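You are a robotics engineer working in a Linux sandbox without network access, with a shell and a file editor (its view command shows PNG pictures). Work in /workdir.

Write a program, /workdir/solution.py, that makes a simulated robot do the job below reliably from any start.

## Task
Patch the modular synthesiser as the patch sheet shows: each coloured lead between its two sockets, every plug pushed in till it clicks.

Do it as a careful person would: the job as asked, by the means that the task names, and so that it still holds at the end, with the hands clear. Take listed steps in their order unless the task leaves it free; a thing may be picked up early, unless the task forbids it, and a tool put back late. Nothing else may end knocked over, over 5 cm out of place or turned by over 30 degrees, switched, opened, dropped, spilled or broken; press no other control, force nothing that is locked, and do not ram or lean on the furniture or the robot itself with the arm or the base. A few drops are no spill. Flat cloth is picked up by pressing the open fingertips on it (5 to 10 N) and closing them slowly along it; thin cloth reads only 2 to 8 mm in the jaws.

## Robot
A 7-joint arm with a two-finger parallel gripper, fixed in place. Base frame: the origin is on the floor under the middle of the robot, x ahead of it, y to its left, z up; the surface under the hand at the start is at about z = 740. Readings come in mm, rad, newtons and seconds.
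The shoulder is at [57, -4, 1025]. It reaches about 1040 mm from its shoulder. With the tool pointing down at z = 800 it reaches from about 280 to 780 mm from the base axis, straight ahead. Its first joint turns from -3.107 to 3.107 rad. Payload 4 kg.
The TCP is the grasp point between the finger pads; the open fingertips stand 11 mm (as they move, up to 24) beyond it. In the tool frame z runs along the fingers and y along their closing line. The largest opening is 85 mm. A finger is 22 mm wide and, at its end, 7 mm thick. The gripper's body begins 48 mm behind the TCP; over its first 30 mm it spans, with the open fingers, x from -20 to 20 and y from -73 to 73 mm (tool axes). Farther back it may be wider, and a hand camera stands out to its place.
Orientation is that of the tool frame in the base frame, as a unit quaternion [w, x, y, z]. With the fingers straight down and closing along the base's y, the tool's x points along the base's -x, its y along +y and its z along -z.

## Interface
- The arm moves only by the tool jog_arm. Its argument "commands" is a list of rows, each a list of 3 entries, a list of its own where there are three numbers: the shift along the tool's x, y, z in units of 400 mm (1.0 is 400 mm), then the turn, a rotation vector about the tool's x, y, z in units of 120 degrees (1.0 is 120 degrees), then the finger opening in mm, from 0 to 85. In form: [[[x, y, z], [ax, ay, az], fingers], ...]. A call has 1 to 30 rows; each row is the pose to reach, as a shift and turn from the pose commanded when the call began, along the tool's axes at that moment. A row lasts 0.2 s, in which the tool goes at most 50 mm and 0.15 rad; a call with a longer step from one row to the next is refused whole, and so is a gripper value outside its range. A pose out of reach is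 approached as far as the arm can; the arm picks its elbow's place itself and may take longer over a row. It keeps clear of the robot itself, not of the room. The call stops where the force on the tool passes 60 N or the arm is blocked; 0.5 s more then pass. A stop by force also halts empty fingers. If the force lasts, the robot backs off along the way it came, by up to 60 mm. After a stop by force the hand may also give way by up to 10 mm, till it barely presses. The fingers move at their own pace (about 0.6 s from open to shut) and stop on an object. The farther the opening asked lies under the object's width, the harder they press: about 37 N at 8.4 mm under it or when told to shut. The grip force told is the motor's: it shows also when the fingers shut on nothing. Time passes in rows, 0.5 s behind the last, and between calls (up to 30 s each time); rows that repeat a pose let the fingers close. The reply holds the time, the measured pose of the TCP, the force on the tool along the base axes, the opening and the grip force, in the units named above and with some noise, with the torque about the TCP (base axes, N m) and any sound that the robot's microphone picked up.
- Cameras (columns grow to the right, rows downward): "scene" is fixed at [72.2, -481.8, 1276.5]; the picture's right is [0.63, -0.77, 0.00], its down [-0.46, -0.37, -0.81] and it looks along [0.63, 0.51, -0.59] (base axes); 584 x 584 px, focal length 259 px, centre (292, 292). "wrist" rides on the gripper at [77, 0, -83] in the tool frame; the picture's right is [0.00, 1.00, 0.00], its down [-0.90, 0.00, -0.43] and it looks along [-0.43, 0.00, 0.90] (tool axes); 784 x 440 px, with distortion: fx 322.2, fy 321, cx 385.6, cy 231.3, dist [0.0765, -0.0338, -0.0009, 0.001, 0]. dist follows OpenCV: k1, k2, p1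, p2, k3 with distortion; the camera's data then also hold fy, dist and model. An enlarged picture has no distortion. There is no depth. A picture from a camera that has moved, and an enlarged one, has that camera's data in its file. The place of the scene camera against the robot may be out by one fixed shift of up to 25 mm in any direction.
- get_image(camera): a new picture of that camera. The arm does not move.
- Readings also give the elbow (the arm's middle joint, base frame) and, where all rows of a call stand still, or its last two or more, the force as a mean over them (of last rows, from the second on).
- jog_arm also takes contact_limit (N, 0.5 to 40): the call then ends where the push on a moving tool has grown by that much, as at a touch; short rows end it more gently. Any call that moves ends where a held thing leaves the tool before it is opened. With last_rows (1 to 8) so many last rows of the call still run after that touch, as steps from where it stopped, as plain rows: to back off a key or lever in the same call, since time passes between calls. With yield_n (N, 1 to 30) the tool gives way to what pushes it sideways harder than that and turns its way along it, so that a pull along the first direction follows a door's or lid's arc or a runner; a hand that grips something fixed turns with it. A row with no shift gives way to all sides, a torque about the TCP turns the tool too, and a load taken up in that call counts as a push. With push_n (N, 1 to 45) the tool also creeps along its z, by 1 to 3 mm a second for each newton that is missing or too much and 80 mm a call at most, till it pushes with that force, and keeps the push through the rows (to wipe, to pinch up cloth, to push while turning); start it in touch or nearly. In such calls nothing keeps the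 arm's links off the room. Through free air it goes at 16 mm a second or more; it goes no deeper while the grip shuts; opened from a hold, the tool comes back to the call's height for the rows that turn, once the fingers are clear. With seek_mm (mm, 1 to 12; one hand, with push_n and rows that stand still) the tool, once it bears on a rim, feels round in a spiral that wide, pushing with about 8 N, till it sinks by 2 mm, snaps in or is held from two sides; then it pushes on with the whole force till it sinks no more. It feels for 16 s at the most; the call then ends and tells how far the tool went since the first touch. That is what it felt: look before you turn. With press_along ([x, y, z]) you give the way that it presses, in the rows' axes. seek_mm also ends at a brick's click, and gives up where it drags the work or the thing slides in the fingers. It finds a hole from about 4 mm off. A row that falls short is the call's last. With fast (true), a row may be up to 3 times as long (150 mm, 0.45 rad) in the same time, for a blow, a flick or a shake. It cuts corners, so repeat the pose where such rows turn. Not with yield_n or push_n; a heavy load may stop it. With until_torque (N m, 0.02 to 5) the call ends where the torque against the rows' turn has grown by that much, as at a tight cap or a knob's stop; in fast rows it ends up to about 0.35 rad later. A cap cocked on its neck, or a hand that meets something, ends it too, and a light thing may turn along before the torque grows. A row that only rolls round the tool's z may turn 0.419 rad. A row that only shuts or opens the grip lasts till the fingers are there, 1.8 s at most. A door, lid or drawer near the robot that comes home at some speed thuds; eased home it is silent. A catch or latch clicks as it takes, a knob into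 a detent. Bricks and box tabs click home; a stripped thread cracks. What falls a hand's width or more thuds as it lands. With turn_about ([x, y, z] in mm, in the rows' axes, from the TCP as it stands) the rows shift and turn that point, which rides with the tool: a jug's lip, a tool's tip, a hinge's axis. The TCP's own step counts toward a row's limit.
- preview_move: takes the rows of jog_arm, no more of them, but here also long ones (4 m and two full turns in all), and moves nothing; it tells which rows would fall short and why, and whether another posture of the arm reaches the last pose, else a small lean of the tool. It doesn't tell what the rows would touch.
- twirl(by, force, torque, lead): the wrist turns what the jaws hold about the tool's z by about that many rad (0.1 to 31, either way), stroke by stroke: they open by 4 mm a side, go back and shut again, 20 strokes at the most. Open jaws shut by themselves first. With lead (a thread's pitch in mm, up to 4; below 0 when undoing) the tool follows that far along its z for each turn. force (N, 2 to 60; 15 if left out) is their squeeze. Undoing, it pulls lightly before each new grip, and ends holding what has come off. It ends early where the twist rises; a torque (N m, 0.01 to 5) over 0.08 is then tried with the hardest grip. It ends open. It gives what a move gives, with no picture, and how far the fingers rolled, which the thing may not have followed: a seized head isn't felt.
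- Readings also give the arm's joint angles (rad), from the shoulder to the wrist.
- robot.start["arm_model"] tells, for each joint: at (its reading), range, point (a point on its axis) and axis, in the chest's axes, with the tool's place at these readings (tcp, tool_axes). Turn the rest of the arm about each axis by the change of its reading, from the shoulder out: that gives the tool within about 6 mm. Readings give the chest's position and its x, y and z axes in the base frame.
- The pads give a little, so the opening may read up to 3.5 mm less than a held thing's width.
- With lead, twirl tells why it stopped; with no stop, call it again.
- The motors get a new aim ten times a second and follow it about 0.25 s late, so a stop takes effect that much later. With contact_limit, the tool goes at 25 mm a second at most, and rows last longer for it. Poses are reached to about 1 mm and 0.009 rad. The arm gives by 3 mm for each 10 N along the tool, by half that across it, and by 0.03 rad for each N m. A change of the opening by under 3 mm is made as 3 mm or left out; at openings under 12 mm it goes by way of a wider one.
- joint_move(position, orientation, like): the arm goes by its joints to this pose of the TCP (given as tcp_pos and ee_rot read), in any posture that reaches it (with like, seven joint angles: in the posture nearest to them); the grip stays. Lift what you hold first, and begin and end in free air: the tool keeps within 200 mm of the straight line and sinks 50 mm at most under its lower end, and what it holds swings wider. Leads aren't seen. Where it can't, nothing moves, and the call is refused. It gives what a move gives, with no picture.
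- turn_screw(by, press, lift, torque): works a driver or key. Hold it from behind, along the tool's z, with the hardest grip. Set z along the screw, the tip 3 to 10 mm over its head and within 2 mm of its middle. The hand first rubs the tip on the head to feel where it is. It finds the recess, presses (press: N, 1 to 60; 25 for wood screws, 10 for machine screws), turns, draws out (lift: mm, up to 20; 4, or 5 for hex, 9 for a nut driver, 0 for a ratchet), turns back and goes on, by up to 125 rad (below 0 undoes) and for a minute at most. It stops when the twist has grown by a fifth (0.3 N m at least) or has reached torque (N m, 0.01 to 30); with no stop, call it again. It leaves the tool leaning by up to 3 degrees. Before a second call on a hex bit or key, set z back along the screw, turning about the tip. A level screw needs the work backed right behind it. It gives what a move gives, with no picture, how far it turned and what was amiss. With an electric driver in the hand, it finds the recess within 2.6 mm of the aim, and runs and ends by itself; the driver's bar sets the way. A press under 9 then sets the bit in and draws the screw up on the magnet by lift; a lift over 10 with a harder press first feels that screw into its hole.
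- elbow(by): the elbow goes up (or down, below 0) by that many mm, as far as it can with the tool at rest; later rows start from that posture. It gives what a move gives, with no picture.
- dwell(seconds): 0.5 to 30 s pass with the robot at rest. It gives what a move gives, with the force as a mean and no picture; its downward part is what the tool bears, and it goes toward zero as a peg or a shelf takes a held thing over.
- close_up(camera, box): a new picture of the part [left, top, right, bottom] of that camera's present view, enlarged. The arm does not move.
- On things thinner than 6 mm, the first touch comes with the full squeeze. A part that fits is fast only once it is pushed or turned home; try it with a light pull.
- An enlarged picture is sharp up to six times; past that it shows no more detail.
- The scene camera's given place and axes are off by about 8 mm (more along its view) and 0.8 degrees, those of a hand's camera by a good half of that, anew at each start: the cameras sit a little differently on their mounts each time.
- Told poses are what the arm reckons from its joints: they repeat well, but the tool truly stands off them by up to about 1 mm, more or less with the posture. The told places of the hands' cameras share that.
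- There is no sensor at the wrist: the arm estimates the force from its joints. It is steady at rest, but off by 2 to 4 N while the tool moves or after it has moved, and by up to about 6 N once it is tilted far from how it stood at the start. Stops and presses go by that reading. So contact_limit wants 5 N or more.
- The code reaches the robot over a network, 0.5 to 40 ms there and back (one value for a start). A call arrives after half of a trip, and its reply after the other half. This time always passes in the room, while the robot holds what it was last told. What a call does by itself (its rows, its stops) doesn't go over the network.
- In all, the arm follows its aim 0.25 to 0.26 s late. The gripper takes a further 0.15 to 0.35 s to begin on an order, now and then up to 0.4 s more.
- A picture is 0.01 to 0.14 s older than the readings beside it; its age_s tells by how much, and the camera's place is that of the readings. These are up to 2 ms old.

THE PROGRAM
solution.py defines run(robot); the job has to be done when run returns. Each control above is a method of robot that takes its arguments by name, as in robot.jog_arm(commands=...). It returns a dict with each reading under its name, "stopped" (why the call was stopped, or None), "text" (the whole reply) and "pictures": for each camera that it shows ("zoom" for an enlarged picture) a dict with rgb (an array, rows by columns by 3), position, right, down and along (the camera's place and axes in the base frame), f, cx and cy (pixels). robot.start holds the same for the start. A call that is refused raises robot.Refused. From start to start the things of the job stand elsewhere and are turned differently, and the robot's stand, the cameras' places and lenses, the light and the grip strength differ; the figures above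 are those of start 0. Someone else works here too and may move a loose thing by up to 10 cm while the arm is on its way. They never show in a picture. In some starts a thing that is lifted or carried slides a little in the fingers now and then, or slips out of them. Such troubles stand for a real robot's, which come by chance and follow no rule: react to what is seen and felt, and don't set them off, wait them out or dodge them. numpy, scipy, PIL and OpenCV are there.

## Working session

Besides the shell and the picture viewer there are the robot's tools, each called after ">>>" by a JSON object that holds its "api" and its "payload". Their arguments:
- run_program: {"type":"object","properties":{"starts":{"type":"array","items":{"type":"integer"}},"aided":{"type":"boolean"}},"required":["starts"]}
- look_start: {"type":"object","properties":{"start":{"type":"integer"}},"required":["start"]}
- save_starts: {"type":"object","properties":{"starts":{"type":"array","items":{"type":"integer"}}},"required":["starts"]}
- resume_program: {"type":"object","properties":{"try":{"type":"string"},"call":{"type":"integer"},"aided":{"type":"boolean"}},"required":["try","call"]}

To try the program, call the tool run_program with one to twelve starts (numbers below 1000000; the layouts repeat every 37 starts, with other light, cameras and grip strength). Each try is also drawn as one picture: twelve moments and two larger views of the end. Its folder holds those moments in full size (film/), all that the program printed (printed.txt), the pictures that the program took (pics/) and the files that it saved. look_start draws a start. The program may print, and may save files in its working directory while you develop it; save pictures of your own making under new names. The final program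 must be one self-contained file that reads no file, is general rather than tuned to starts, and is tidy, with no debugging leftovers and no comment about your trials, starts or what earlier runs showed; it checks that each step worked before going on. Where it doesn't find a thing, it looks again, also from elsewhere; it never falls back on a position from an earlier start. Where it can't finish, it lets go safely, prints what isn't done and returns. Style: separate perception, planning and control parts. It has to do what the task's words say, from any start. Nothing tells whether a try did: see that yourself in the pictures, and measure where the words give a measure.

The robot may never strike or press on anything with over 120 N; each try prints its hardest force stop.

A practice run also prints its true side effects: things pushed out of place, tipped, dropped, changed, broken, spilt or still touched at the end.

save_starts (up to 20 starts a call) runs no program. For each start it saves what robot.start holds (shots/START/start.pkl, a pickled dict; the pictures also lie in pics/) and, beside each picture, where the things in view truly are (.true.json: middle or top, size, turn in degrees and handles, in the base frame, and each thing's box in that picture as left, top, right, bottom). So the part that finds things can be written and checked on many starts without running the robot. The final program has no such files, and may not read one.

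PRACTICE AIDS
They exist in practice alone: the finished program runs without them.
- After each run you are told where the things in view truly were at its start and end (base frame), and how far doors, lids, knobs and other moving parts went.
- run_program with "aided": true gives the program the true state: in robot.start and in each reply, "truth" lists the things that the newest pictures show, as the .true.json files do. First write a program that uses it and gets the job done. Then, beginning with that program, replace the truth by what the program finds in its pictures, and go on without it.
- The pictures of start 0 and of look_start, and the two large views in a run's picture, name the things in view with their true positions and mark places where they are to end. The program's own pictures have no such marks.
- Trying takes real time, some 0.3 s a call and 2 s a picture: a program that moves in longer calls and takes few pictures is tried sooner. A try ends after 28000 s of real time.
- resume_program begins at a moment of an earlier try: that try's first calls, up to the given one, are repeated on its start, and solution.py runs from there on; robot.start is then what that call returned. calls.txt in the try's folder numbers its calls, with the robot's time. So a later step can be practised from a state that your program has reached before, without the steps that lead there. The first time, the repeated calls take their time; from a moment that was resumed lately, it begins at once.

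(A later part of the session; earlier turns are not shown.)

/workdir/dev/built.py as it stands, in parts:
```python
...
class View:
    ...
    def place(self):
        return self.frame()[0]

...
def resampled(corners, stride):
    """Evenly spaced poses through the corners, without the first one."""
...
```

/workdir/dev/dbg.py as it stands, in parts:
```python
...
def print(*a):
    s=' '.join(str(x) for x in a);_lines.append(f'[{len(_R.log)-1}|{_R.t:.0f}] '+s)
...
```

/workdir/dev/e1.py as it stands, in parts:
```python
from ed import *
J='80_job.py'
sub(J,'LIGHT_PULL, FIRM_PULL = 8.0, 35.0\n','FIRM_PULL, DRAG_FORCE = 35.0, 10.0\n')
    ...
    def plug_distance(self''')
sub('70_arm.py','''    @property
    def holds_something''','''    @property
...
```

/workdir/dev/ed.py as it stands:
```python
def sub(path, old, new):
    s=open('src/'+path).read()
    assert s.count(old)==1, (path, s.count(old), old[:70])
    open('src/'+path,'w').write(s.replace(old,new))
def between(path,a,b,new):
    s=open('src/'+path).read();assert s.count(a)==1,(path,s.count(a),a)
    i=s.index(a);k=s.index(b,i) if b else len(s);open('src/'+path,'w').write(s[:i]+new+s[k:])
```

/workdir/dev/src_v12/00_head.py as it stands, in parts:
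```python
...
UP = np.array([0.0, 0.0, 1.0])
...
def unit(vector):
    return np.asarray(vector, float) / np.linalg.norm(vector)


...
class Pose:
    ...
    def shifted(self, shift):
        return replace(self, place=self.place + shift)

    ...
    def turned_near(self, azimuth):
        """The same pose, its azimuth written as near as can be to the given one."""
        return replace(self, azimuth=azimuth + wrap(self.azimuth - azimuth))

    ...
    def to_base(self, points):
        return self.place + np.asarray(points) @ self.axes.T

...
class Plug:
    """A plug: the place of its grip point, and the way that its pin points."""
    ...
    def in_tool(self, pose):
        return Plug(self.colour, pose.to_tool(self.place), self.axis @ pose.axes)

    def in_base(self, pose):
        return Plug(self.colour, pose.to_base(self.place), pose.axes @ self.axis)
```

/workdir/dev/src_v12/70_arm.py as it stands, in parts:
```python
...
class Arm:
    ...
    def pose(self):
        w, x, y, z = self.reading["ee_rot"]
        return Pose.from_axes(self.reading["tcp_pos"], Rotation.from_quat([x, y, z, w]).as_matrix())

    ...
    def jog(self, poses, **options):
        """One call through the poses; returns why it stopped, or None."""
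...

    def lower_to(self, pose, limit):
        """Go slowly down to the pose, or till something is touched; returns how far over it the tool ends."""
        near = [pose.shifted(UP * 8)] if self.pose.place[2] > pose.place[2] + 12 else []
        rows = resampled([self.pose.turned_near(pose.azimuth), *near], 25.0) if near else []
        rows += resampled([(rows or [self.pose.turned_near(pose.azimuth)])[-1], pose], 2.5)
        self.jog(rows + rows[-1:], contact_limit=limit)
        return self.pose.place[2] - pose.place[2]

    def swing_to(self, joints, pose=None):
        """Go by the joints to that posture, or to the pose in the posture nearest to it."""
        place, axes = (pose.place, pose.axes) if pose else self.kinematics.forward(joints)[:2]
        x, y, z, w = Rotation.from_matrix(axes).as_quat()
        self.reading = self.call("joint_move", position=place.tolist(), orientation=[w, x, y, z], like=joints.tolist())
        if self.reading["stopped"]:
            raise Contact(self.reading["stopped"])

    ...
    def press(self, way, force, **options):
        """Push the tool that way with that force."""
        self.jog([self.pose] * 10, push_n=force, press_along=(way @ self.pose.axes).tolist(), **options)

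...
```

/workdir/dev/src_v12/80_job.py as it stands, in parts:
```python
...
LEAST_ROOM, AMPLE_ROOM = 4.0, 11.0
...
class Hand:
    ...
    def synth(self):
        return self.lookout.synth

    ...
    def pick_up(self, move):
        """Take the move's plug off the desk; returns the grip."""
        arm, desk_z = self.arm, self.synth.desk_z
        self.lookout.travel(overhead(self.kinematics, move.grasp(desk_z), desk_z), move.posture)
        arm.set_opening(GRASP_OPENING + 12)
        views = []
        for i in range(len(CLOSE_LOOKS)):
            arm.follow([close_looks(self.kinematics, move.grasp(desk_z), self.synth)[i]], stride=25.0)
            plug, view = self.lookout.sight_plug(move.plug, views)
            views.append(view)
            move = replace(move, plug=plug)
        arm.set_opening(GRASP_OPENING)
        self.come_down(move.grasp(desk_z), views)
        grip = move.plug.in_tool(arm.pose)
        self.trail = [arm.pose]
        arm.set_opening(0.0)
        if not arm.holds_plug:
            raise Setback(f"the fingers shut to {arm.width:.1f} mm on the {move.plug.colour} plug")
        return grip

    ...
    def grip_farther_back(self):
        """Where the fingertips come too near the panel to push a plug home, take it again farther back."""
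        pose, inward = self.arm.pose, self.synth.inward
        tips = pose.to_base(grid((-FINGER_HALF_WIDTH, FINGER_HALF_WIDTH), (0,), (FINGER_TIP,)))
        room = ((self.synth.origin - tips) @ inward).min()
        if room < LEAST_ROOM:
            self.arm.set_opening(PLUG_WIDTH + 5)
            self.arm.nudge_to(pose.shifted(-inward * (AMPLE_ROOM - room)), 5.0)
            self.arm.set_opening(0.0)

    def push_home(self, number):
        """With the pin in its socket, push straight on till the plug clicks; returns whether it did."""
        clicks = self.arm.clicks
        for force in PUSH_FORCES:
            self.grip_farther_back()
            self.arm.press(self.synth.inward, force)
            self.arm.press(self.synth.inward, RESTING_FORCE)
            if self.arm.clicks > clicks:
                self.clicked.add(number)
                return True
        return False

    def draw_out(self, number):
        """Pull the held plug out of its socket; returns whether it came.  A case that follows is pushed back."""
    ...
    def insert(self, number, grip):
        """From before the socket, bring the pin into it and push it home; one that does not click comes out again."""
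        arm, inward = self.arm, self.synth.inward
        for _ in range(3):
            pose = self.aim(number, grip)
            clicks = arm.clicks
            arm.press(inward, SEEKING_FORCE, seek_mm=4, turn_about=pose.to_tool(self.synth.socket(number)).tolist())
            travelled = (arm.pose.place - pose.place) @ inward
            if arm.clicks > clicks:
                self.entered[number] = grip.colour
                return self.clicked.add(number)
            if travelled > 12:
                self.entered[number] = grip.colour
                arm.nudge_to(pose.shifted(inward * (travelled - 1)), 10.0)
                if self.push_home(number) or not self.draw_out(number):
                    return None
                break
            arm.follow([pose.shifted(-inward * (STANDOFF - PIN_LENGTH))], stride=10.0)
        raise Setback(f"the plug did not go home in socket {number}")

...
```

```bash
cd /workdir/dev; cat src/50_kin.py
```

```text
# =============================================================================
# Planning: the arm
# =============================================================================

UPPER_ARM, FOREARM, HAND_LENGTH = 421.0, 314.4, 309.5
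WRIST_NEAREST, WRIST_FARTHEST = 275.0, 722.0
MAST_PLACE, MAST_CLEARANCE = np.array([-58.0, 170.0]), 92.0
BACKGROUND_FRONT, BACKGROUND_HEIGHT = -250.0, 320.0
JOINT_ROOM, MOST_STRAIN = 0.45, 0.17
ROW_TURN = 8.0


def block_corners(xs, ys, zs):
    return list(itertools.product(xs, ys, zs))


@functools.lru_cache(maxsize=None)
def hand_outline(opening):
    """Points on the outside of the hand and wrist, in tool axes."""
    outer = opening / 2 + FINGER_THICKNESS
    knuckle = 62 + opening * 0.14
    rim = [(42 * math.cos(a), 42 * math.sin(a), z)
           for a in np.arange(0, 6.28, 0.785) for z in (-100, -160, -230, -300, -350)]
    return np.array(
        block_corners((-11, 11), (-opening / 2 - 7, opening / 2 + 7), (FINGER_TIP,))
        + block_corners((-11, 11), (-outer, outer), (15, 0))
        + block_corners((-18, 18), (-outer - 14, outer + 14), (-15,))
        + block_corners((-20, 20), (-knuckle, -30, 0, 30, knuckle), (-50, -75))
        + block_corners((-53, -30), (-16, 16), (-80, -120))
        + [(x, y, z) for x, z in ((63, -94), (87, -80), (98, -103)) for y in (-14, 14)]
        + block_corners((40, 76), (-46, 0, 46), (-140, -165)) + rim, float)


def needs_flip(first, last):
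    return abs(first[4] - last[4]) > 2.2


class Kinematics:
    """A model of the arm and of the way its controller follows a path."""

    def __init__(self, start):
        model = start["arm_model"]
        chest, chest_axes = np.array(start["chest position"]), np.array(start["chest axes"]).T
        self.rest = np.array(model["at"])
        self.points = np.array(model["point"]) @ chest_axes.T + chest
        self.joint_axes = np.array([unit(chest_axes @ axis) for axis in model["axis"]])
        self.tool_place = chest_axes @ model["tcp"] + chest
        u, _, vt = np.linalg.svd(chest_axes @ np.array(model["tool_axes"]).T)
        self.tool_axes = u @ vt
        self.shoulder = np.array([*self.points[0, :2], self.points[1, 2]])
        self.limits = np.array(model["range"]) + (0.05, -0.05)
        self.limits[3, 0] = 0.25

    def forward(self, joints):
        """The tool's place and axes, the Jacobian (per metre), and a point of each joint."""
        turn, shift = np.eye(3), np.zeros(3)
        points, axes = np.empty((7, 3)), np.empty((7, 3))
        for i, (point, axis) in enumerate(zip(self.points, self.joint_axes)):
            points[i], axes[i] = turn @ point + shift, turn @ axis
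            turn = turn @ turn_matrix(axis * (joints[i] - self.rest[i]))
            shift = points[i] - turn @ point
        place = turn @ self.tool_place + shift
        return place, turn @ self.tool_axes, np.vstack([np.cross(axes, place - points).T / 1000, axes.T]), points

    def step(self, joints, pose):
        """The joints after a short move to the pose, the elbow giving way to the mast; None where it falls short."""
        joints = self._solve(joints, pose)
        if joints is None or self.clear_of_itself(joints):
            return joints
        return next(filter(self.clear_of_itself, self._swung(joints, pose, 0.2)), None)

    def _swung(self, joints, pose, angle):
        """The postures in that pose with the elbow swung a little either way."""
        swing = angle * np.linalg.svd(self.forward(joints)[2])[2][-1]
        trials = [self._solve(np.clip(joints + way * swing, *self.limits.T), pose) for way in (1, -1)]
        return [trial for trial in trials if trial is not None]

    def _solve(self, joints, pose):
        target_axes = pose.axes
        for _ in range(8):
            place, axes, jacobian, _ = self.forward(joints)
            error = np.concatenate([(pose.place - place) / 1000, cv2.Rodrigues(target_axes @ axes.T)[0].ravel()])
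            if np.linalg.norm(error[:3]) < 0.001 and np.linalg.norm(error[3:]) < 0.005:
                return joints
            change = self._damped(jacobian, error)
            allowed = np.clip(joints + change, *self.limits.T) - joints
            stuck = np.abs(allowed - change) > 1e-9
            if stuck.any():
                change = allowed
                change[~stuck] = self._damped(jacobian[:, ~stuck], error - jacobian[:, stuck] @ allowed[stuck])
            joints = np.clip(joints + np.clip(change, -0.25, 0.25), *self.limits.T)
        return None

    @staticmethod
    def _damped(jacobian, error):
        return jacobian.T @ np.linalg.solve(jacobian @ jacobian.T + 1e-4 * np.eye(6), error)

    def clearances(self, joints):
        """By how much the arm keeps clear of the mast, the hand of the shoulder, and the elbow of the desk."""
        place, _, _, points = self.forward(joints)
        shares = np.linspace(0, 1, 7)[:, None]
        links = [a + (b - a) * shares for a, b in ((points[1], points[3]), (points[3], points[5]), (points[5], place))]
        return (np.linalg.norm(np.vstack(links)[:, :2] - MAST_PLACE, axis=1).min() - MAST_CLEARANCE,
                np.linalg.norm((links[2] - self.shoulder)[:, :2], axis=1).min() - 150,
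                points[3, 2] - NOMINAL_DESK_Z - 280)

    def clear_of_itself(self, joints):
        return min(self.clearances(joints)) > 0

    def follow(self, joints, poses):
        """The joints along a row of nearby poses, or None."""
        track = [joints]
        for pose in poses:
            track.append(self.step(track[-1], pose))
            if track[-1] is None:
                return None
        return track

    def postures(self, pose):
        """The joint angles in which the arm reaches the pose, with its wrist bent the usual way or flipped.

        The last joint's stop lies where the camera faces outward, or inward once the wrist is flipped.
        """
        if self.overreach(pose):
            return []
        rolled = Pose(pose.place, pose.azimuth + 180, -pose.tilt, -pose.lean)
        found = self._plain_postures(pose) + [self._flipped(joints, rolled, side)
                                              for joints in self._plain_postures(rolled) for side in (1, -1)]
        eased = [self.eased(joints, pose) for joints in found if joints is not None]
        return sorted((joints for joints in eased if self.strain(joints) < MOST_STRAIN), key=self.strain)

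    def _plain_postures(self, pose):
        """The postures that are reached from high over the desk, with the elbow up, turning the hand either way."""
        bearing = self.bearing(pose.place)
        turn = wrap(pose.azimuth - bearing)
        tracks = []
        for roll in (turn + 180, turn - 180):
            if abs(roll) < 240:
                joints = np.radians([min(bearing, 85), 12, 0, 88, 0, 80, np.clip(roll, -150, 150)])
                start = Pose.from_axes(*self.forward(joints)[:2])
                tracks.append(self.follow(joints, resampled([start, pose.turned_near(start.azimuth)], 60)))
        return [track[-1] for track in tracks if track]

    def _flipped(self, joints, pose, side):
        """The posture with the wrist flipped and the elbow swung to that side, the hand half a turn on; or None."""
        for _ in range(16):
            best = max([joints, *filter(self.clear_of_itself, self._swung(joints, pose, 0.2))],
                       key=lambda trial: side * trial[4])
            if best is joints or side * joints[4] > JOINT_ROOM:
                break
            joints = best
        flipped = joints * (1, 1, 1, 1, 1, -1, 1) - (0, 0, 0, 0, side * math.pi, 0, 0)
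        return flipped if self.limits[4, 0] < flipped[4] < self.limits[4, 1] else None

    def waypoints(self, first, last):
        """Postures high over the desk that lead from one to the other, by a straight wrist where it has to flip."""
        def raised(joints, bearing, shoulder, bend):
            twist, roll = np.clip(joints[[4, 6]], -2.6, 2.6)
            return np.array([*np.radians([bearing, shoulder, 0, 85]), twist, math.copysign(bend, joints[5]), roll])

        ends = [raised(joints, np.clip(self.bearing(self.forward(joints)[0]), -30, 70), 10, 1.3)
                for joints in (first, last)]
        flip = [raised(joints, 20, -12, 0.26) for joints in (first, last) if needs_flip(first, last)]
        return [ends[0], *flip, ends[1]]

    def strain(self, joints):
        """How near the joints are to their limits and the arm to the mast, and how far the elbow is swung aside."""
        room = np.minimum(joints - self.limits[:, 0], self.limits[:, 1] - joints)
        return (np.sum(np.maximum(JOINT_ROOM - room, 0) ** 2) + 0.01 * joints[2] ** 2
                + (max(0.0, 30 - self.clearances(joints)[0]) / 100) ** 2)

    def eased(self, joints, pose):
        """The posture with the elbow swung to where there is the least strain."""
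        for _ in range(12):
            best = min([joints, *filter(self.clear_of_itself, self._swung(joints, pose, 0.12))], key=self.strain)
            if best is joints:
                break
            joints = best
        return joints

    def bearing(self, point):
        return azimuth_of(point - self.shoulder)

    def overreach(self, pose):
        """Positive where the pose is too far out for the arm, negative where too near, else zero."""
        fingers = pose.axes[:, 2]
        wrist = pose.place - fingers * HAND_LENGTH - self.shoulder
        span = np.linalg.norm(wrist)
        if span > WRIST_FARTHEST:
            return 1
        if span < WRIST_NEAREST or np.linalg.norm(wrist[:2]) < 170:
            return -1
        droop = math.acos((span ** 2 + FOREARM ** 2 - UPPER_ARM ** 2) / (2 * span * FOREARM))
        forearm = direction(azimuth_of(wrist), math.degrees(math.asin(wrist[2] / span) - droop))
        return int(forearm @ fingers < math.cos(self.limits[5, 1] - 0.04))

    def leaning_out(self, pose):
        """The pose with the fingers pointing outward, the more the farther it is from the shoulder."""
        angle = np.interp(np.linalg.norm((pose.place - self.shoulder)[:2]), (330, 630), (0, 32))
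        turn = math.radians(pose.azimuth - self.bearing(pose.place))
        return replace(pose, tilt=angle * math.cos(turn), lean=-angle * math.sin(turn))

    def within_reach(self, pose):
        """The pose, moved level toward or away from the shoulder until it is in reach."""
        outward = heading(self.bearing(pose.place))
        side = self.overreach(pose)
        if not side:
            return pose
        short, enough = 0.0, 8.0
        while enough < 400 and self.overreach(pose.shifted(-side * enough * outward)) == side:
            short, enough = enough, enough * 1.5
        for _ in range(5):
            middle = (short + enough) / 2
            if self.overreach(pose.shifted(-side * middle * outward)) == side:
                short = middle
            else:
                enough = middle
        return pose.shifted(-side * enough * outward)


def clears_things(pose, opening, synth, margin=3.0):
    """Whether the hand keeps clear of the desk, the case and the things behind it."""
    points = pose.to_base(hand_outline(opening))
    _, front, height = synth.desk_coordinates(points).T
    return (synth.case_distance(points).min() > margin and height.min() > min(margin, 0) - 0.5
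            and np.all((front > BACKGROUND_FRONT) | (height > BACKGROUND_HEIGHT)))


def row_count(first, second, stride):
    """How many rows it takes from one pose to the other."""
    azimuth, tilt, lean = second.azimuth - first.azimuth, second.tilt - first.tilt, second.lean - first.lean
    skew = math.sin(math.radians(max(abs(first.lean), abs(second.lean))))
    turn = math.sqrt(azimuth ** 2 + tilt ** 2 + lean ** 2 + 2 * abs(azimuth * tilt) * skew)
    return max(np.linalg.norm(second.place - first.place) / stride, turn / ROW_TURN)


def resampled(corners, stride):
    """Evenly spaced poses through the corners, without the first one."""
    marks = np.cumsum([0] + [row_count(a, b, stride) + 1e-6 for a, b in zip(corners, corners[1:])])
    poses = []
    for mark in np.linspace(0, marks[-1], math.ceil(marks[-1]) + 1)[1:]:
        i = min(np.searchsorted(marks, mark), len(corners) - 1)
        poses.append(corners[i - 1].blend(corners[i], (mark - marks[i - 1]) / (marks[i] - marks[i - 1])))
    return poses


def smoothed(start, poses, length):
    """A running mean over the poses; one as long as a hanging plug's swing keeps it still."""
    table = np.array([[*p.place, p.azimuth, p.tilt, p.lean]
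                      for p in [start] * (length - 1) + poses + poses[-1:] * (length - 1)])
    means = np.lib.stride_tricks.sliding_window_view(table, length, axis=0).mean(axis=-1)
    return [Pose(row[:3], *row[3:]) for row in means]
```

```bash
cd /workdir/dev; python - <<'E'
from ed import *
f='80_job.py'
sub(f,'''        grip = move.plug.in_tool(arm.pose)
        self.trail = [arm.pose]
''','''        grip = move.plug.in_tool(arm.pose).centred()
        self.trail = [arm.pose]
''')
sub('00_head.py','''    def in_base(self, pose):
        return Plug(self.colour, pose.to_base(self.place), pose.axes @ self.axis)
''','''    def in_base(self, pose):
        return Plug(self.colour, pose.to_base(self.place), pose.axes @ self.axis)

    def centred(self):
        """A plug in tool axes, once the jaws have brought it to their middle."""
        return Plug(self.colour, self.place * (1, 0, 1), unit(self.axis * (1, 0, 1)))
''')
sub(f,'''            self.grip_farther_back()
            self.arm.press(self.synth.inward, force)
''','''            self.grip_farther_back()
            if not self.arm.holds_plug:
                break
            self.arm.press(self.synth.inward, force)
''')
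sub(f,'''        if room < LEAST_ROOM:
''','''        if room < LEAST_ROOM and self.arm.holds_plug:
''')
sub(f,'''                if self.push_home(number) or not self.draw_out(number):
''','''                if self.push_home(number) or not (arm.holds_plug and self.draw_out(number)):
''')
between('70_arm.py','    def lower_to(self','    def swing_to(','''    def lower_to(self, pose, limit):
        """Go slowly down to the pose, or till something is touched; returns how far over it the tool ends.

        A stop that leaves hardly any push may be an error of the force reading, so the way is tried once more.
        """
        for _ in range(2):
            near = [pose.shifted(UP * 8)] if self.pose.place[2] > pose.place[2] + 16 else []
            rows = resampled([self.pose.turned_near(pose.azimuth), *near], 25.0) if near else []
            rows += resampled([(rows or [self.pose.turned_near(pose.azimuth)])[-1], pose], 2.5)
            if not self.jog(rows + rows[-1:], contact_limit=limit) or self.force > limit / 2:
                break
        return self.pose.place[2] - pose.place[2]

''')
E
python - <<'E'
s=open('/workdir/dev/src/00_head.py').read().rstrip('\n')+'\n';open('/workdir/dev/src/00_head.py','w').write(s)
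import glob,re
for f in sorted(glob.glob('/workdir/dev/src/*.py'))[1:]:
    s=open(f).read().strip('\n');open(f,'w').write('\n\n'+s+'\n')
E
./mk.sh; python -c "
print([(s,s%37) for s in (390,391,392,393,394,395,396,398,399,400,401,403)])"
```

```text
2771 ../solution.py
[(390, 20), (391, 21), (392, 22), (393, 23), (394, 24), (395, 25), (396, 26), (398, 28), (399, 29), (400, 30), (401, 31), (403, 33)]
```

>>> {"api": "run_program", "payload": {"starts": [390,391,392,393,394,395,396,398,399,400,401,403], "aided": true}}

```text
start 390: the program ran to its end; ended at 955 s after 340 calls; force stops 0; side effects: none; picture: runs/047_start390/film.png
truly, at the start (base frame, mm): red synthesiser lead middle [448.0, -137.0, 743.0]; red synthesiser plug middle [337.0, -91.0, 747.0], turned -102.0 degrees; red synthesiser plug middle [328.0, -135.0, 747.0], turned -102.0 degrees; yellow synthesiser lead middle [514.0, 528.0, 743.0]; yellow synthesiser plug middle [405.0, 608.0, 747.0], turned -117.0 degrees; yellow synthesiser plug middle [384.0, 567.0, 747.0], turned -117.0 degrees; blue synthesiser lead middle [278.0, 217.0, 743.0]; blue synthesiser plug middle [322.0, 105.0, 747.0], turned 33.0 degrees; blue synthesiser plug middle [361.0, 130.0, 747.0], turned 33.0 degrees; green synthesiser lead middle [444.0, 299.0, 743.0]; green synthesiser plug middle [335.0, 352.0, 747.0], turned -105.0 degrees; green synthesiser plug middle [324.0, 307.0, 747.0], turned -105.0 degrees; purple synthesiser lead middle [541.0, -354.0, 743.0]; purple synthesiser plug middle [448.0, -277.0, 747.0], turned -119.0 degrees; purple synthesiser plug middle [426.0, -317.0, 747.0], turned -119.0 degrees
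truly, at the end (base frame, mm): red synthesiser lead middle [418.0, 302.0, 824.0]; red synthesiser plug middle [507.0, 214.0, 800.0], turned 82.0 degrees; red synthesiser plug middle [537.0, 354.0, 800.0], turned 105.0 degrees; yellow synthesiser lead middle [417.0, 232.0, 832.0]; yellow synthesiser plug middle [529.0, 319.0, 800.0], turned 79.0 degrees; yellow synthesiser plug middle [485.0, 108.0, 801.0], turned 108.0 degrees; blue synthesiser lead middle [401.0, 239.0, 821.0]; blue synthesiser plug middle [500.0, 178.0, 800.0], turned 54.0 degrees; blue synthesiser plug middle [515.0, 249.0, 800.0], turned 79.0 degrees; green synthesiser lead middle [383.0, 110.0, 817.0]; green synthesiser plug middle [492.0, 143.0, 800.0], turned 85.0 degrees; green synthesiser plug middle [470.0, 38.0, 800.0], turned 137.0 degrees; purple synthesiser lead middle [370.0, 60.0, 822.0]; purple synthesiser plug middle [478.0, 73.0, 800.0], turned 79.0 degrees; purple synthesiser plug middle [463.0, 2.0, 800.0], turned 147.0 degrees; modular synthesiser middle [561.0, 147.0, 804.0], turned -102.0 degrees
[340|954] Patched: red 1 to 5, yellow 2 to 8, blue 4 to 6, green 7 to 10, purple 9 to 11 | setbacks 0 | real 1105

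start 391: the program ran to its end; ended at 1084 s after 348 calls; force stops 0; side effects: none; picture: runs/047_start391/film.png
truly, at the start (base frame, mm): red synthesiser lead middle [416.0, -360.0, 743.0]; red synthesiser plug middle [327.0, -280.0, 747.0], turned -121.0 degrees; red synthesiser plug middle [303.0, -320.0, 747.0], turned -121.0 degrees; yellow synthesiser lead middle [514.0, 496.0, 743.0]; yellow synthesiser plug middle [382.0, 464.0, 747.0], turned -67.0 degrees; yellow synthesiser plug middle [400.0, 422.0, 747.0], turned -67.0 degrees; blue synthesiser lead middle [458.0, 120.0, 743.0]; blue synthesiser plug middle [402.0, 13.0, 747.0], turned -17.0 degrees; blue synthesiser plug middle [447.0, 0.0, 747.0], turned -17.0 degrees; green synthesiser lead middle [440.0, 259.0, 743.0]; green synthesiser plug middle [334.0, 316.0, 747.0], turned -107.0 degrees; green synthesiser plug middle [320.0, 272.0, 747.0], turned -107.0 degrees; purple synthesiser lead middle [552.0, -417.0, 743.0]; purple synthesiser plug middle [434.0, -390.0, 747.0], turned -92.0 degrees; purple synthesiser plug middle [433.0, -436.0, 747.0], turned -92.0 degrees
truly, at the end (base frame, mm): red synthesiser lead middle [413.0, 98.0, 825.0]; red synthesiser plug middle [515.0, 26.0, 800.0], turned 95.0 degrees; red synthesiser plug middle [521.0, 169.0, 800.0], turned 114.0 degrees; yellow synthesiser lead middle [421.0, 29.0, 832.0]; yellow synthesiser plug middle [520.0, 133.0, 800.0], turned 96.0 degrees; yellow synthesiser plug middle [510.0, -83.0, 801.0], turned 119.0 degrees; blue synthesiser lead middle [405.0, 27.0, 825.0]; blue synthesiser plug middle [513.0, -11.0, 800.0], turned 88.0 degrees; blue synthesiser plug middle [516.0, 61.0, 800.0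], turned 116.0 degrees; green synthesiser lead middle [401.0, -95.0, 826.0]; green synthesiser plug middle [507.0, -154.0, 800.0], turned 61.0 degrees; green synthesiser plug middle [512.0, -47.0, 800.0], turned 96.0 degrees; purple synthesiser lead middle [398.0, -149.0, 831.0]; purple synthesiser plug middle [506.0, -190.0, 800.0], turned 62.0 degrees; purple synthesiser plug middle [509.0, -118.0, 800.0], turned 94.0 degrees; modular synthesiser middle [579.0, -31.0, 804.0], turned -92.0 degrees
[348|1084] Patched: red 1 to 5, yellow 2 to 8, blue 4 to 6, green 7 to 10, purple 9 to 11 | setbacks 1 | real 1200

start 392: the program ran to its end; ended at 1091 s after 388 calls; force stops 0; side effects: none; picture: runs/047_start392/film.png
truly, at the start (base frame, mm): red synthesiser lead middle [551.0, 103.0, 743.0]; red synthesiser plug middle [435.0, 63.0, 747.0], turned -50.0 degrees; red synthesiser plug middle [465.0, 28.0, 747.0], turned -50.0 degrees; yellow synthesiser lead middle [203.0, 680.0, 743.0]; yellow synthesiser plug middle [113.0, 578.0, 747.0], turned -32.0 degrees; yellow synthesiser plug middle [152.0, 554.0, 747.0], turned -32.0 degrees; blue synthesiser lead middle [404.0, 188.0, 743.0]; blue synthesiser plug middle [497.0, 111.0, 748.0], turned 61.0 degrees; blue synthesiser plug middle [519.0, 151.0, 747.0], turned 61.0 degrees; green synthesiser lead middle [256.0, 529.0, 743.0]; green synthesiser plug middle [179.0, 453.0, 747.0], turned -51.0 degrees; green synthesiser plug middle [208.0, 417.0, 747.0], turned -51.0 degrees; purple synthesiser lead middle [738.0, -55.0, 743.0]; purple synthesiser plug middle [619.0, -75.0, 747.0], turned -69.0 degrees; purple synthesiser plug middle [635.0, -118.0, 747.0], turned -70.0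 degrees; modular synthesiser middle [478.0, 400.0, 804.0], turned -41.0 degrees
truly, at the end (base frame, mm): red synthesiser lead middle [264.0, 360.0, 827.0]; red synthesiser plug middle [393.0, 386.0, 800.0], turned 139.0 degrees; red synthesiser plug middle [285.0, 481.0, 800.0], turned 150.0 degrees; yellow synthesiser lead middle [331.0, 317.0, 834.0]; yellow synthesiser plug middle [312.0, 457.0, 800.0], turned 132.0 degrees; yellow synthesiser plug middle [475.0, 314.0, 801.0], turned 169.0 degrees; blue synthesiser lead middle [320.0, 305.0, 822.0]; blue synthesiser plug middle [420.0, 362.0, 800.0], turned 116.0 degrees; blue synthesiser plug middle [366.0, 409.0, 800.0], turned 144.0 degrees; green synthesiser lead middle [427.0, 218.0, 822.0]; green synthesiser plug middle [529.0, 267.0, 800.0], turned 103.0 degrees; green synthesiser plug middle [447.0, 338.0, 800.0], turned 138.0 degrees; purple synthesiser lead middle [457.0, 184.0, 828.0]; purple synthesiser plug middle [556.0, 243.0, 800.0], turned 113.0 degrees; purple synthesiser plug middle [502.0, 291.0, 800.0], turned 143.0 degrees; modular synthesiser middle [478.0, 400.0, 804.0], turned -41.0 degrees
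[388|1091] Patched: red 1 to 5, yellow 2 to 8, blue 4 to 6, green 7 to 10, purple 9 to 11 | setbacks 1 | real 1308

start 393: the program ran to its end; ended at 1074 s after 395 calls; force stops 0; side effects: none; picture: runs/047_start393/film.png
truly, at the start (base frame, mm): red synthesiser lead middle [652.0, 159.0, 743.0]; red synthesiser plug middle [540.0, 117.0, 747.0], turned -58.0 degrees; red synthesiser plug middle [564.0, 78.0, 747.0], turned -58.0 degrees; yellow synthesiser lead middle [179.0, 634.0, 743.0]; yellow synthesiser plug middle [45.0, 618.0, 747.0], turned -73.0 degrees; yellow synthesiser plug middle [58.0, 574.0, 747.0], turned -73.0 degrees; blue synthesiser lead middle [310.0, 429.0, 743.0]; blue synthesiser plug middle [358.0, 318.0, 747.0], turned 35.0 degrees; blue synthesiser plug middle [396.0, 345.0, 747.0], turned 35.0 degrees; green synthesiser lead middle [240.0, 538.0, 744.0]; green synthesiser plug middle [189.0, 437.0, 747.0], turned -28.0 degrees; green synthesiser plug middle [229.0, 415.0, 747.0], turned -28.0 degrees; purple synthesiser lead middle [857.0, 155.0, 743.0]; purple synthesiser plug middle [738.0, 136.0, 747.0], turned -70.0 degrees; purple synthesiser plug middle [754.0, 93.0, 747.0], turned -70.0 degrees
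truly, at the end (base frame, mm): red synthesiser lead middle [300.0, 441.0, 829.0]; red synthesiser plug middle [420.0, 479.0, 800.0], turned 141.0 degrees; red synthesiser plug middle [308.0, 570.0, 800.0], turned 162.0 degrees; yellow synthesiser lead middle [361.0, 407.0, 834.0]; yellow synthesiser plug middle [336.0, 547.0, 800.0], turned 148.0 degrees; yellow synthesiser plug middle [504.0, 412.0, 800.0], turned 171.0 degrees; blue synthesiser lead middle [349.0, 396.0, 824.0]; blue synthesiser plug middle [448.0, 457.0, 800.0], turned 115.0 degrees; blue synthesiser plug middle [392.0, 502.0, 800.0], turned 141.0 degrees; green synthesiser lead middle [463.0, 310.0, 816.0]; green synthesiser plug middle [560.0, 366.0, 800.0], turned 131.0 degrees; green synthesiser plug middle [476.0, 434.0, 800.0], turned 141.0 degrees; purple synthesiser lead middle [490.0, 283.0, 832.0]; purple synthesiser plug middle [588.0, 344.0, 800.0], turned 115.0 degrees; purple synthesiser plug middle [532.0, 389.0, 800.0], turned 145.0 degrees; modular synthesiser middle [504.0, 498.0, 804.0], turned -39.0 degrees
[392|1074] Patched: red 1 to 5, yellow 2 to 8, blue 4 to 6, green 7 to 10, purple 9 to 11 | setbacks 2 | real 1209

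start 394: the program ran to its end; ended at 1140 s after 357 calls; force stops 0; side effects: none; picture: runs/047_start394/film.png
truly, at the start (base frame, mm): red synthesiser lead middle [532.0, -141.0, 743.0]; red synthesiser plug middle [413.0, -158.0, 747.0], turned -71.0 degrees; red synthesiser plug middle [429.0, -202.0, 747.0], turned -71.0 degrees; yellow synthesiser lead middle [438.0, 522.0, 743.0]; yellow synthesiser plug middle [319.0, 585.0, 747.0], turned -108.0 degrees; yellow synthesiser plug middle [304.0, 542.0, 747.0], turned -108.0 degrees; blue synthesiser lead middle [245.0, 87.0, 742.0]; blue synthesiser plug middle [277.0, -30.0, 747.0], turned 27.0 degrees; blue synthesiser plug middle [318.0, -9.0, 747.0], turned 27.0 degrees; green synthesiser lead middle [521.0, 437.0, 743.0]; green synthesiser plug middle [408.0, 479.0, 747.0], turned -99.0 degrees; green synthesiser plug middle [401.0, 433.0, 747.0], turned -99.0 degrees; purple synthesiser lead middle [550.0, -372.0, 743.0]; modular synthesiser middle [504.0, 128.0, 804.0], turned -80.0 degrees
truly, at the end (base frame, mm): red synthesiser lead middle [326.0, 215.0, 823.0]; red synthesiser plug middle [402.0, 310.0, 800.0], turned 46.0 degrees; red synthesiser plug middle [428.0, 169.0, 800.0], turned 99.0 degrees; yellow synthesiser lead middle [324.0, 158.0, 830.0]; yellow synthesiser plug middle [409.0, 275.0, 800.0], turned 101.0 degrees; yellow synthesiser plug middle [448.0, 62.0, 801.0], turned 127.0 degrees; blue synthesiser lead middle [326.0, 164.0, 826.0]; blue synthesiser plug middle [422.0, 204.0, 800.0], turned 157.0 degrees; blue synthesiser plug middle [435.0, 133.0, 800.0], turned 97.0 degrees; green synthesiser lead middle [357.0, 27.0, 818.0];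 green synthesiser plug middle [441.0, 98.0, 800.0], turned 76.0 degrees; green synthesiser plug middle [461.0, -8.0, 800.0], turned 99.0 degrees; purple synthesiser lead middle [353.0, -25.0, 830.0]; purple synthesiser plug middle [467.0, -44.0, 800.0], turned 73.0 degrees; purple synthesiser plug middle [454.0, 27.0, 800.0], turned 100.0 degrees; modular synthesiser middle [504.0, 128.0, 804.0], turned -80.0 degrees
[357|1140] Patched: red 1 to 5, yellow 2 to 8, blue 4 to 6, green 7 to 10, purple 9 to 11 | setbacks 0 | real 1303

start 395: the program ran to its end; ended at 1054 s after 336 calls; force stops 0; side effects: none; picture: runs/047_start395/film.png
truly, at the start (base frame, mm): red synthesiser lead middle [567.0, -209.0, 743.0]; red synthesiser plug middle [448.0, -190.0, 747.0], turned -88.0 degrees; red synthesiser plug middle [450.0, -236.0, 747.0], turned -88.0 degrees; yellow synthesiser lead middle [514.0, 444.0, 743.0]; yellow synthesiser plug middle [388.0, 493.0, 747.0], turned -102.0 degrees; yellow synthesiser plug middle [379.0, 448.0, 747.0], turned -102.0 degrees; blue synthesiser lead middle [372.0, 145.0, 743.0]; blue synthesiser plug middle [334.0, 31.0, 747.0], turned -7.0 degrees; blue synthesiser plug middle [380.0, 25.0, 747.0], turned -7.0 degrees; green synthesiser lead middle [419.0, 323.0, 743.0]; green synthesiser plug middle [299.0, 324.0, 747.0], turned -80.0 degrees; green synthesiser plug middle [307.0, 279.0, 747.0], turned -80.0 degrees; purple synthesiser lead middle [564.0, -383.0, 743.0]; purple synthesiser plug middle [449.0, -348.0, 747.0], turned -96.0 degrees; purple synthesiser plug middle [444.0, -393.0, 747.0], turned -96.0 degrees; modular synthesiser middle [531.0, 83.0, 804.0], turned -81.0 degrees
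truly, at the end (base frame, mm): red synthesiser lead middle [336.0, 172.0, 827.0]; red synthesiser plug middle [452.0, 122.0, 800.0], turned 98.0 degrees; red synthesiser plug middle [426.0, 264.0, 800.0], turned 124.0 degrees; yellow synthesiser lead middle [361.0, 106.0, 834.0]; yellow synthesiser plug middle [433.0, 228.0, 800.0], turned 101.0 degrees; yellow synthesiser plug middle [472.0, 16.0, 801.0], turned 130.0 degrees; blue synthesiser lead middle [345.0, 99.0, 825.0]; blue synthesiser plug middle [459.0, 87.0, 800.0], turned 101.0 degrees; blue synthesiser plug middle [446.0, 157.0, 800.0], turned 130.0 degrees; green synthesiser lead middle [368.0, -17.0, 831.0]; green synthesiser plug middle [485.0, -55.0, 800.0], turned 71.0 degrees; green synthesiser plug middle [465.0, 51.0, 800.0], turned 95.0 degrees; purple synthesiser lead middle [377.0, -74.0, 832.0]; purple synthesiser plug middle [492.0, -90.0, 800.0], turned 77.0 degrees; purple synthesiser plug middle [478.0, -19.0, 800.0], turned 100.0 degrees; modular synthesiser middle [528.0, 81.0, 804.0], turned -80.0 degrees
[336|1054] Patched: red 1 to 5, yellow 2 to 8, blue 4 to 6, green 7 to 10, purple 9 to 11 | setbacks 0 | real 1168

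start 396: the program ran to its end; ended at 1174 s after 440 calls; force stops 0; side effects: none; picture: runs/047_start396/film.png
truly, at the start (base frame, mm): red synthesiser lead middle [756.0, 160.0, 743.0]; red synthesiser plug middle [636.0, 163.0, 747.0], turned -81.0 degrees; red synthesiser plug middle [644.0, 118.0, 747.0], turned -81.0 degrees; yellow synthesiser lead middle [223.0, 758.0, 743.0]; blue synthesiser lead middle [378.0, 390.0, 743.0]; blue synthesiser plug middle [466.0, 307.0, 747.0], turned 57.0 degrees; blue synthesiser plug middle [490.0, 345.0, 747.0], turned 57.0 degrees; green synthesiser lead middle [304.0, 499.0, 743.0]; green synthesiser plug middle [201.0, 437.0, 747.0], turned -48.0 degrees; green synthesiser plug middle [232.0, 403.0, 747.0], turned -48.0 degrees; purple synthesiser lead middle [864.0, 108.0, 743.0]; purple synthesiser plug middle [750.0, 68.0, 747.0], turned -60.0 degrees; purple synthesiser plug middle [773.0, 28.0, 747.0], turned -60.0 degrees; modular synthesiser middle [584.0, 451.0, 804.0], turned -44.0 degrees
truly, at the end (base frame, mm): red synthesiser lead middle [376.0, 412.0, 827.0]; red synthesiser plug middle [499.0, 440.0, 800.0], turned 140.0 degrees; red synthesiser plug middle [395.0, 540.0, 800.0], turned 162.0 degrees; yellow synthesiser lead middle [429.0, 370.0, 821.0]; yellow synthesiser plug middle [421.0, 515.0, 800.0], turned 111.0 degrees; yellow synthesiser plug middle [577.0, 366.0, 800.0], turned 135.0 degrees; blue synthesiser lead middle [413.0, 374.0, 824.0]; blue synthesiser plug middle [525.0, 415.0, 800.0], turned 109.0 degrees; blue synthesiser plug middle [473.0, 465.0, 800.0], turned 133.0 degrees; green synthesiser lead middle [516.0, 277.0, 813.0]; green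 synthesiser plug middle [629.0, 316.0, 800.0], turned 124.0 degrees; green synthesiser plug middle [551.0, 390.0, 800.0], turned 137.0 degrees; purple synthesiser lead middle [551.0, 244.0, 829.0]; purple synthesiser plug middle [655.0, 291.0, 800.0], turned 129.0 degrees; purple synthesiser plug middle [603.0, 341.0, 800.0], turned -25.0 degrees; modular synthesiser middle [584.0, 451.0, 804.0], turned -44.0 degrees
[440|1174] Patched: red 1 to 5, yellow 2 to 8, blue 4 to 6, green 7 to 10, purple 9 to 11 | setbacks 1 | real 1321

start 398: the program ran to its end; ended at 1034 s after 341 calls; force stops 0; side effects: none; picture: runs/047_start398/film.png
truly, at the start (base frame, mm): red synthesiser lead middle [539.0, 161.0, 744.0]; red synthesiser plug middle [440.0, 101.0, 747.0], turned -13.0 degrees; red synthesiser plug middle [485.0, 91.0, 747.0], turned -13.0 degrees; yellow synthesiser lead middle [177.0, 720.0, 743.0]; yellow synthesiser plug middle [75.0, 631.0, 747.0], turned -39.0 degrees; yellow synthesiser plug middle [110.0, 602.0, 747.0], turned -39.0 degrees; blue synthesiser lead middle [320.0, 326.0, 743.0]; blue synthesiser plug middle [366.0, 214.0, 747.0], turned 33.0 degrees; blue synthesiser plug middle [404.0, 239.0, 747.0], turned 33.0 degrees; green synthesiser lead middle [237.0, 429.0, 743.0]; green synthesiser plug middle [117.0, 429.0, 747.0], turned -79.0 degrees; green synthesiser plug middle [126.0, 383.0, 747.0], turned -79.0 degrees; purple synthesiser lead middle [730.0, 59.0, 743.0]; purple synthesiser plug middle [625.0, 0.0, 747.0], turned -50.0 degrees; purple synthesiser plug middle [654.0, -36.0, 747.0], turned -50.0 degrees; modular synthesiser middle [426.0, 385.0, 804.0], turned -46.0 degrees
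truly, at the end (base frame, mm): red synthesiser lead middle [205.0, 379.0, 827.0]; red synthesiser plug middle [341.0, 378.0, 800.0], turned 134.0 degrees; red synthesiser plug middle [241.0, 481.0, 800.0], turned 109.0 degrees; yellow synthesiser lead middle [275.0, 313.0, 832.0]; yellow synthesiser plug middle [266.0, 455.0, 800.0], turned 136.0 degrees; yellow synthesiser plug middle [417.0, 300.0, 800.0], turned 162.0 degrees; blue synthesiser lead middle [267.0, 307.0, 817.0]; blue synthesiser plug middle [316.0, 403.0, 800.0], turned 136.0 degrees; blue synthesiser plug middle [366.0, 352.0, 800.0], turned -168.0 degrees; green synthesiser lead middle [350.0, 213.0, 827.0]; green synthesiser plug middle [466.0, 248.0, 800.0], turned 105.0 degrees; green synthesiser plug middle [391.0, 326.0, 800.0], turned 135.0 degrees; purple synthesiser lead middle [388.0, 172.0, 830.0]; purple synthesiser plug middle [492.0, 222.0, 800.0], turned 108.0 degrees; purple synthesiser plug middle [442.0, 274.0, 800.0], turned 133.0 degrees; modular synthesiser middle [427.0, 385.0, 804.0], turned -46.0 degrees
[341|1034] Patched: red 1 to 5, yellow 2 to 8, blue 4 to 6, green 7 to 10, purple 9 to 11 | setbacks 0 | real 1243

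start 399: the program ran to its end; ended at 1030 s after 331 calls; force stops 0; side effects: none; picture: runs/047_start399/film.png
truly, at the start (base frame, mm): red synthesiser lead middle [428.0, -207.0, 743.0]; red synthesiser plug middle [310.0, -224.0, 747.0], turned -71.0 degrees; red synthesiser plug middle [325.0, -267.0, 747.0], turned -71.0 degrees; yellow synthesiser lead middle [509.0, 466.0, 743.0]; yellow synthesiser plug middle [375.0, 448.0, 747.0], turned -73.0 degrees; yellow synthesiser plug middle [388.0, 404.0, 747.0], turned -73.0 degrees; blue synthesiser lead middle [353.0, 14.0, 743.0]; blue synthesiser plug middle [349.0, -107.0, 747.0], turned 9.0 degrees; blue synthesiser plug middle [394.0, -100.0, 747.0], turned 9.0 degrees; green synthesiser lead middle [468.0, 261.0, 744.0]; green synthesiser plug middle [380.0, 261.0, 747.0], turned -114.0 degrees; green synthesiser plug middle [361.0, 219.0, 747.0], turned -114.0 degrees; purple synthesiser lead middle [495.0, -365.0, 743.0]; purple synthesiser plug middle [374.0, -375.0, 747.0], turned -74.0 degrees; purple synthesiser plug middle [387.0, -419.0, 747.0], turned -74.0 degrees; modular synthesiser middle [588.0, 43.0, 804.0], turned -77.0 degrees
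truly, at the end (base frame, mm): red synthesiser lead middle [393.0, 123.0, 823.0]; red synthesiser plug middle [510.0, 80.0, 800.0], turned 109.0 degrees; red synthesiser plug middle [478.0, 221.0, 800.0], turned 133.0 degrees; yellow synthesiser lead middle [419.0, 59.0, 830.0]; yellow synthesiser plug middle [486.0, 185.0, 800.0], turned 110.0 degrees; yellow synthesiser plug middle [535.0, -25.0, 801.0], turned 133.0 degrees; blue synthesiser lead middle [404.0, 59.0, 819.0]; blue synthesiser plug middle [519.0, 45.0, 800.0], turned 77.0 degrees; blue synthesiser plug middle [502.0, 115.0, 800.0], turned 103.0 degrees; green synthesiser lead middle [460.0, -97.0, 805.0]; green synthesiser plug middle [551.0, -95.0, 800.0], turned 96.0 degrees; green synthesiser plug middle [527.0, 10.0, 800.0], turned 97.0 degrees; purple synthesiser lead middle [444.0, -118.0, 830.0]; purple synthesiser plug middle [560.0, -130.0, 800.0], turned 74.0 degrees; purple synthesiser plug middle [543.0, -60.0, 800.0], turned 111.0 degrees; modular synthesiser middle [588.0, 43.0, 804.0], turned -77.0 degrees
[331|1030] Patched: red 1 to 5, yellow 2 to 8, blue 4 to 6, green 7 to 10, purple 9 to 11 | setbacks 0 | real 1178

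start 400: the program ran to its end; ended at 1063 s after 357 calls; force stops 0; side effects: none; picture: runs/047_start400/film.png
truly, at the start (base frame, mm): red synthesiser lead middle [522.0, -271.0, 745.0]; red synthesiser plug middle [401.0, -261.0, 747.0], turned -84.0 degrees; red synthesiser plug middle [408.0, -307.0, 747.0], turned -84.0 degrees; yellow synthesiser lead middle [537.0, 396.0, 743.0]; yellow synthesiser plug middle [413.0, 451.0, 747.0], turned -104.0 degrees; yellow synthesiser plug middle [402.0, 407.0, 747.0], turned -104.0 degrees; blue synthesiser lead middle [297.0, -35.0, 743.0]; blue synthesiser plug middle [300.0, -156.0, 747.0], turned 13.0 degrees; blue synthesiser plug middle [345.0, -146.0, 747.0], turned 13.0 degrees; green synthesiser lead middle [482.0, 163.0, 743.0]; green synthesiser plug middle [365.0, 191.0, 747.0], turned -92.0 degrees; green synthesiser plug middle [363.0, 145.0, 747.0], turned -92.0 degrees; purple synthesiser lead middle [423.0, -302.0, 743.0]; purple synthesiser plug middle [304.0, -283.0, 747.0], turned -88.0 degrees; purple synthesiser plug middle [305.0, -329.0, 747.0], turned -88.0 degrees
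truly, at the end (base frame, mm): red synthesiser lead middle [438.0, 139.0, 821.0]; red synthesiser plug middle [548.0, 202.0, 800.0], turned 21.0 degrees; red synthesiser plug middle [523.0, 61.0, 800.0], turned 72.0 degrees; yellow synthesiser lead middle [422.0, 90.0, 825.0]; yellow synthesiser plug middle [542.0, 167.0, 800.0], turned 87.0 degrees; yellow synthesiser plug middle [504.0, -46.0, 800.0], turned 110.0 degrees; blue synthesiser lead middle [430.0, 107.0, 827.0]; blue synthesiser plug middle [517.0, 25.0, 800.0], turned 56.0 degrees; blue synthesiser plug middle [529.0, 96.0, 800.0], turned 86.0 degrees; green synthesiser lead middle [403.0, -50.0, 821.0]; green synthesiser plug middle [510.0, -10.0, 800.0], turned 86.0 degrees; green synthesiser plug middle [492.0, -116.0, 800.0], turned 144.0 degrees; purple synthesiser lead middle [384.0, -96.0, 830.0]; purple synthesiser plug middle [485.0, -152.0, 800.0], turned 52.0 degrees; purple synthesiser plug middle [498.0, -81.0, 800.0], turned 88.0 degrees; modular synthesiser middle [579.0, -4.0, 804.0], turned -100.0 degrees
[356|1063] Patched: red 1 to 5, yellow 2 to 8, blue 4 to 6, green 7 to 10, purple 9 to 11 | setbacks 0 | real 1202

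start 401: the program ran to its end; ended at 1076 s after 348 calls; force stops 0; side effects: none; picture: runs/047_start401/film.png
truly, at the start (base frame, mm): red synthesiser lead middle [484.0, -208.0, 743.0]; red synthesiser plug middle [383.0, -138.0, 747.0], turned -97.0 degrees; red synthesiser plug middle [377.0, -183.0, 747.0], turned -97.0 degrees; yellow synthesiser lead middle [466.0, 525.0, 743.0]; yellow synthesiser plug middle [335.0, 493.0, 747.0], turned -67.0 degrees; yellow synthesiser plug middle [353.0, 451.0, 747.0], turned -67.0 degrees; blue synthesiser lead middle [332.0, 146.0, 743.0]; blue synthesiser plug middle [334.0, 31.0, 747.0], turned 2.0 degrees; blue synthesiser plug middle [379.0, 32.0, 747.0], turned 2.0 degrees; green synthesiser lead middle [459.0, 249.0, 743.0]; green synthesiser plug middle [341.0, 226.0, 747.0], turned -68.0 degrees; green synthesiser plug middle [358.0, 184.0, 747.0], turned -68.0 degrees; purple synthesiser lead middle [539.0, -426.0, 743.0]; purple synthesiser plug middle [442.0, -355.0, 747.0], turned -116.0 degrees; purple synthesiser plug middle [422.0, -396.0, 747.0], turned -116.0 degrees; modular synthesiser middle [583.0, 36.0, 804.0], turned -95.0 degrees
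truly, at the end (base frame, mm): red synthesiser lead middle [425.0, 187.0, 823.0]; red synthesiser plug middle [521.0, 95.0, 800.0], turned 88.0 degrees; red synthesiser plug middle [533.0, 239.0, 800.0], turned 96.0 degrees; yellow synthesiser lead middle [429.0, 103.0, 831.0]; yellow synthesiser plug middle [530.0, 203.0, 800.0], turned 82.0 degrees; yellow synthesiser plug middle [513.0, -13.0, 800.0], turned 114.0 degrees; blue synthesiser lead middle [413.0, 92.0, 816.0]; blue synthesiser plug middle [518.0, 59.0, 800.0], turned 67.0 degrees; blue synthesiser plug middle [524.0, 131.0, 800.0], turned 79.0 degrees; green synthesiser lead middle [417.0, -20.0, 819.0]; green synthesiser plug middle [515.0, 23.0, 800.0], turned 65.0 degrees; green synthesiser plug middle [507.0, -84.0, 800.0], turned 80.0 degrees; purple synthesiser lead middle [398.0, -72.0, 831.0]; purple synthesiser plug middle [504.0, -120.0, 800.0], turned 55.0 degrees; purple synthesiser plug middle [510.0, -48.0, 800.0], turned 81.0 degrees; modular synthesiser middle [583.0, 36.0, 804.0], turned -95.0 degrees
[348|1076] Patched: red 1 to 5, yellow 2 to 8, blue 4 to 6, green 7 to 10, purple 9 to 11 | setbacks 1 | real 1211

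start 403: the program ran to its end; ended at 1087 s after 361 calls; force stops 0; side effects: none; picture: runs/047_start403/film.png
truly, at the start (base frame, mm): red synthesiser lead middle [504.0, -192.0, 743.0]; red synthesiser plug middle [384.0, -203.0, 747.0], turned -73.0 degrees; red synthesiser plug middle [397.0, -247.0, 747.0], turned -73.0 degrees; yellow synthesiser lead middle [581.0, 443.0, 743.0]; yellow synthesiser plug middle [450.0, 478.0, 747.0], turned -96.0 degrees; yellow synthesiser plug middle [446.0, 433.0, 747.0], turned -96.0 degrees; blue synthesiser lead middle [294.0, 74.0, 743.0]; blue synthesiser plug middle [283.0, -46.0, 747.0], turned 6.0 degrees; blue synthesiser plug middle [329.0, -42.0, 747.0], turned 6.0 degrees; green synthesiser lead middle [458.0, 372.0, 743.0]; green synthesiser plug middle [352.0, 429.0, 747.0], turned -107.0 degrees; green synthesiser plug middle [339.0, 385.0, 747.0], turned -107.0 degrees; purple synthesiser lead middle [487.0, -298.0, 743.0]; purple synthesiser plug middle [374.0, -338.0, 747.0], turned -59.0 degrees; purple synthesiser plug middle [397.0, -378.0, 747.0], turned -59.0 degrees; modular synthesiser middle [538.0, 103.0, 804.0], turned -92.0 degrees
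truly, at the end (base frame, mm): red synthesiser lead middle [370.0, 231.0, 825.0]; red synthesiser plug middle [473.0, 159.0, 800.0], turned 92.0 degrees; red synthesiser plug middle [477.0, 303.0, 800.0], turned 113.0 degrees; yellow synthesiser lead middle [381.0, 162.0, 832.0]; yellow synthesiser plug middle [476.0, 267.0, 800.0], turned 85.0 degrees; yellow synthesiser plug middle [470.0, 51.0, 801.0], turned 118.0 degrees; blue synthesiser lead middle [364.0, 166.0, 821.0]; blue synthesiser plug middle [472.0, 123.0, 800.0], turned 66.0 degrees; blue synthesiser plug middle [474.0, 195.0, 800.0], turned 85.0 degrees; green synthesiser lead middle [376.0, 16.0, 828.0]; green synthesiser plug middle [471.0, 87.0, 800.0], turned 90.0 degrees; green synthesiser plug middle [468.0, -21.0, 800.0], turned 141.0 degrees; purple synthesiser lead middle [360.0, -11.0, 837.0]; purple synthesiser plug middle [467.0, -57.0, 800.0], turned 58.0 degrees; purple synthesiser plug middle [469.0, 15.0, 800.0], turned 88.0 degrees; modular synthesiser middle [539.0, 103.0, 804.0], turned -92.0 degrees
[361|1087] Patched: red 1 to 5, yellow 2 to 8, blue 4 to 6, green 7 to 10, purple 9 to 11 | setbacks 0 | real 1181
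```

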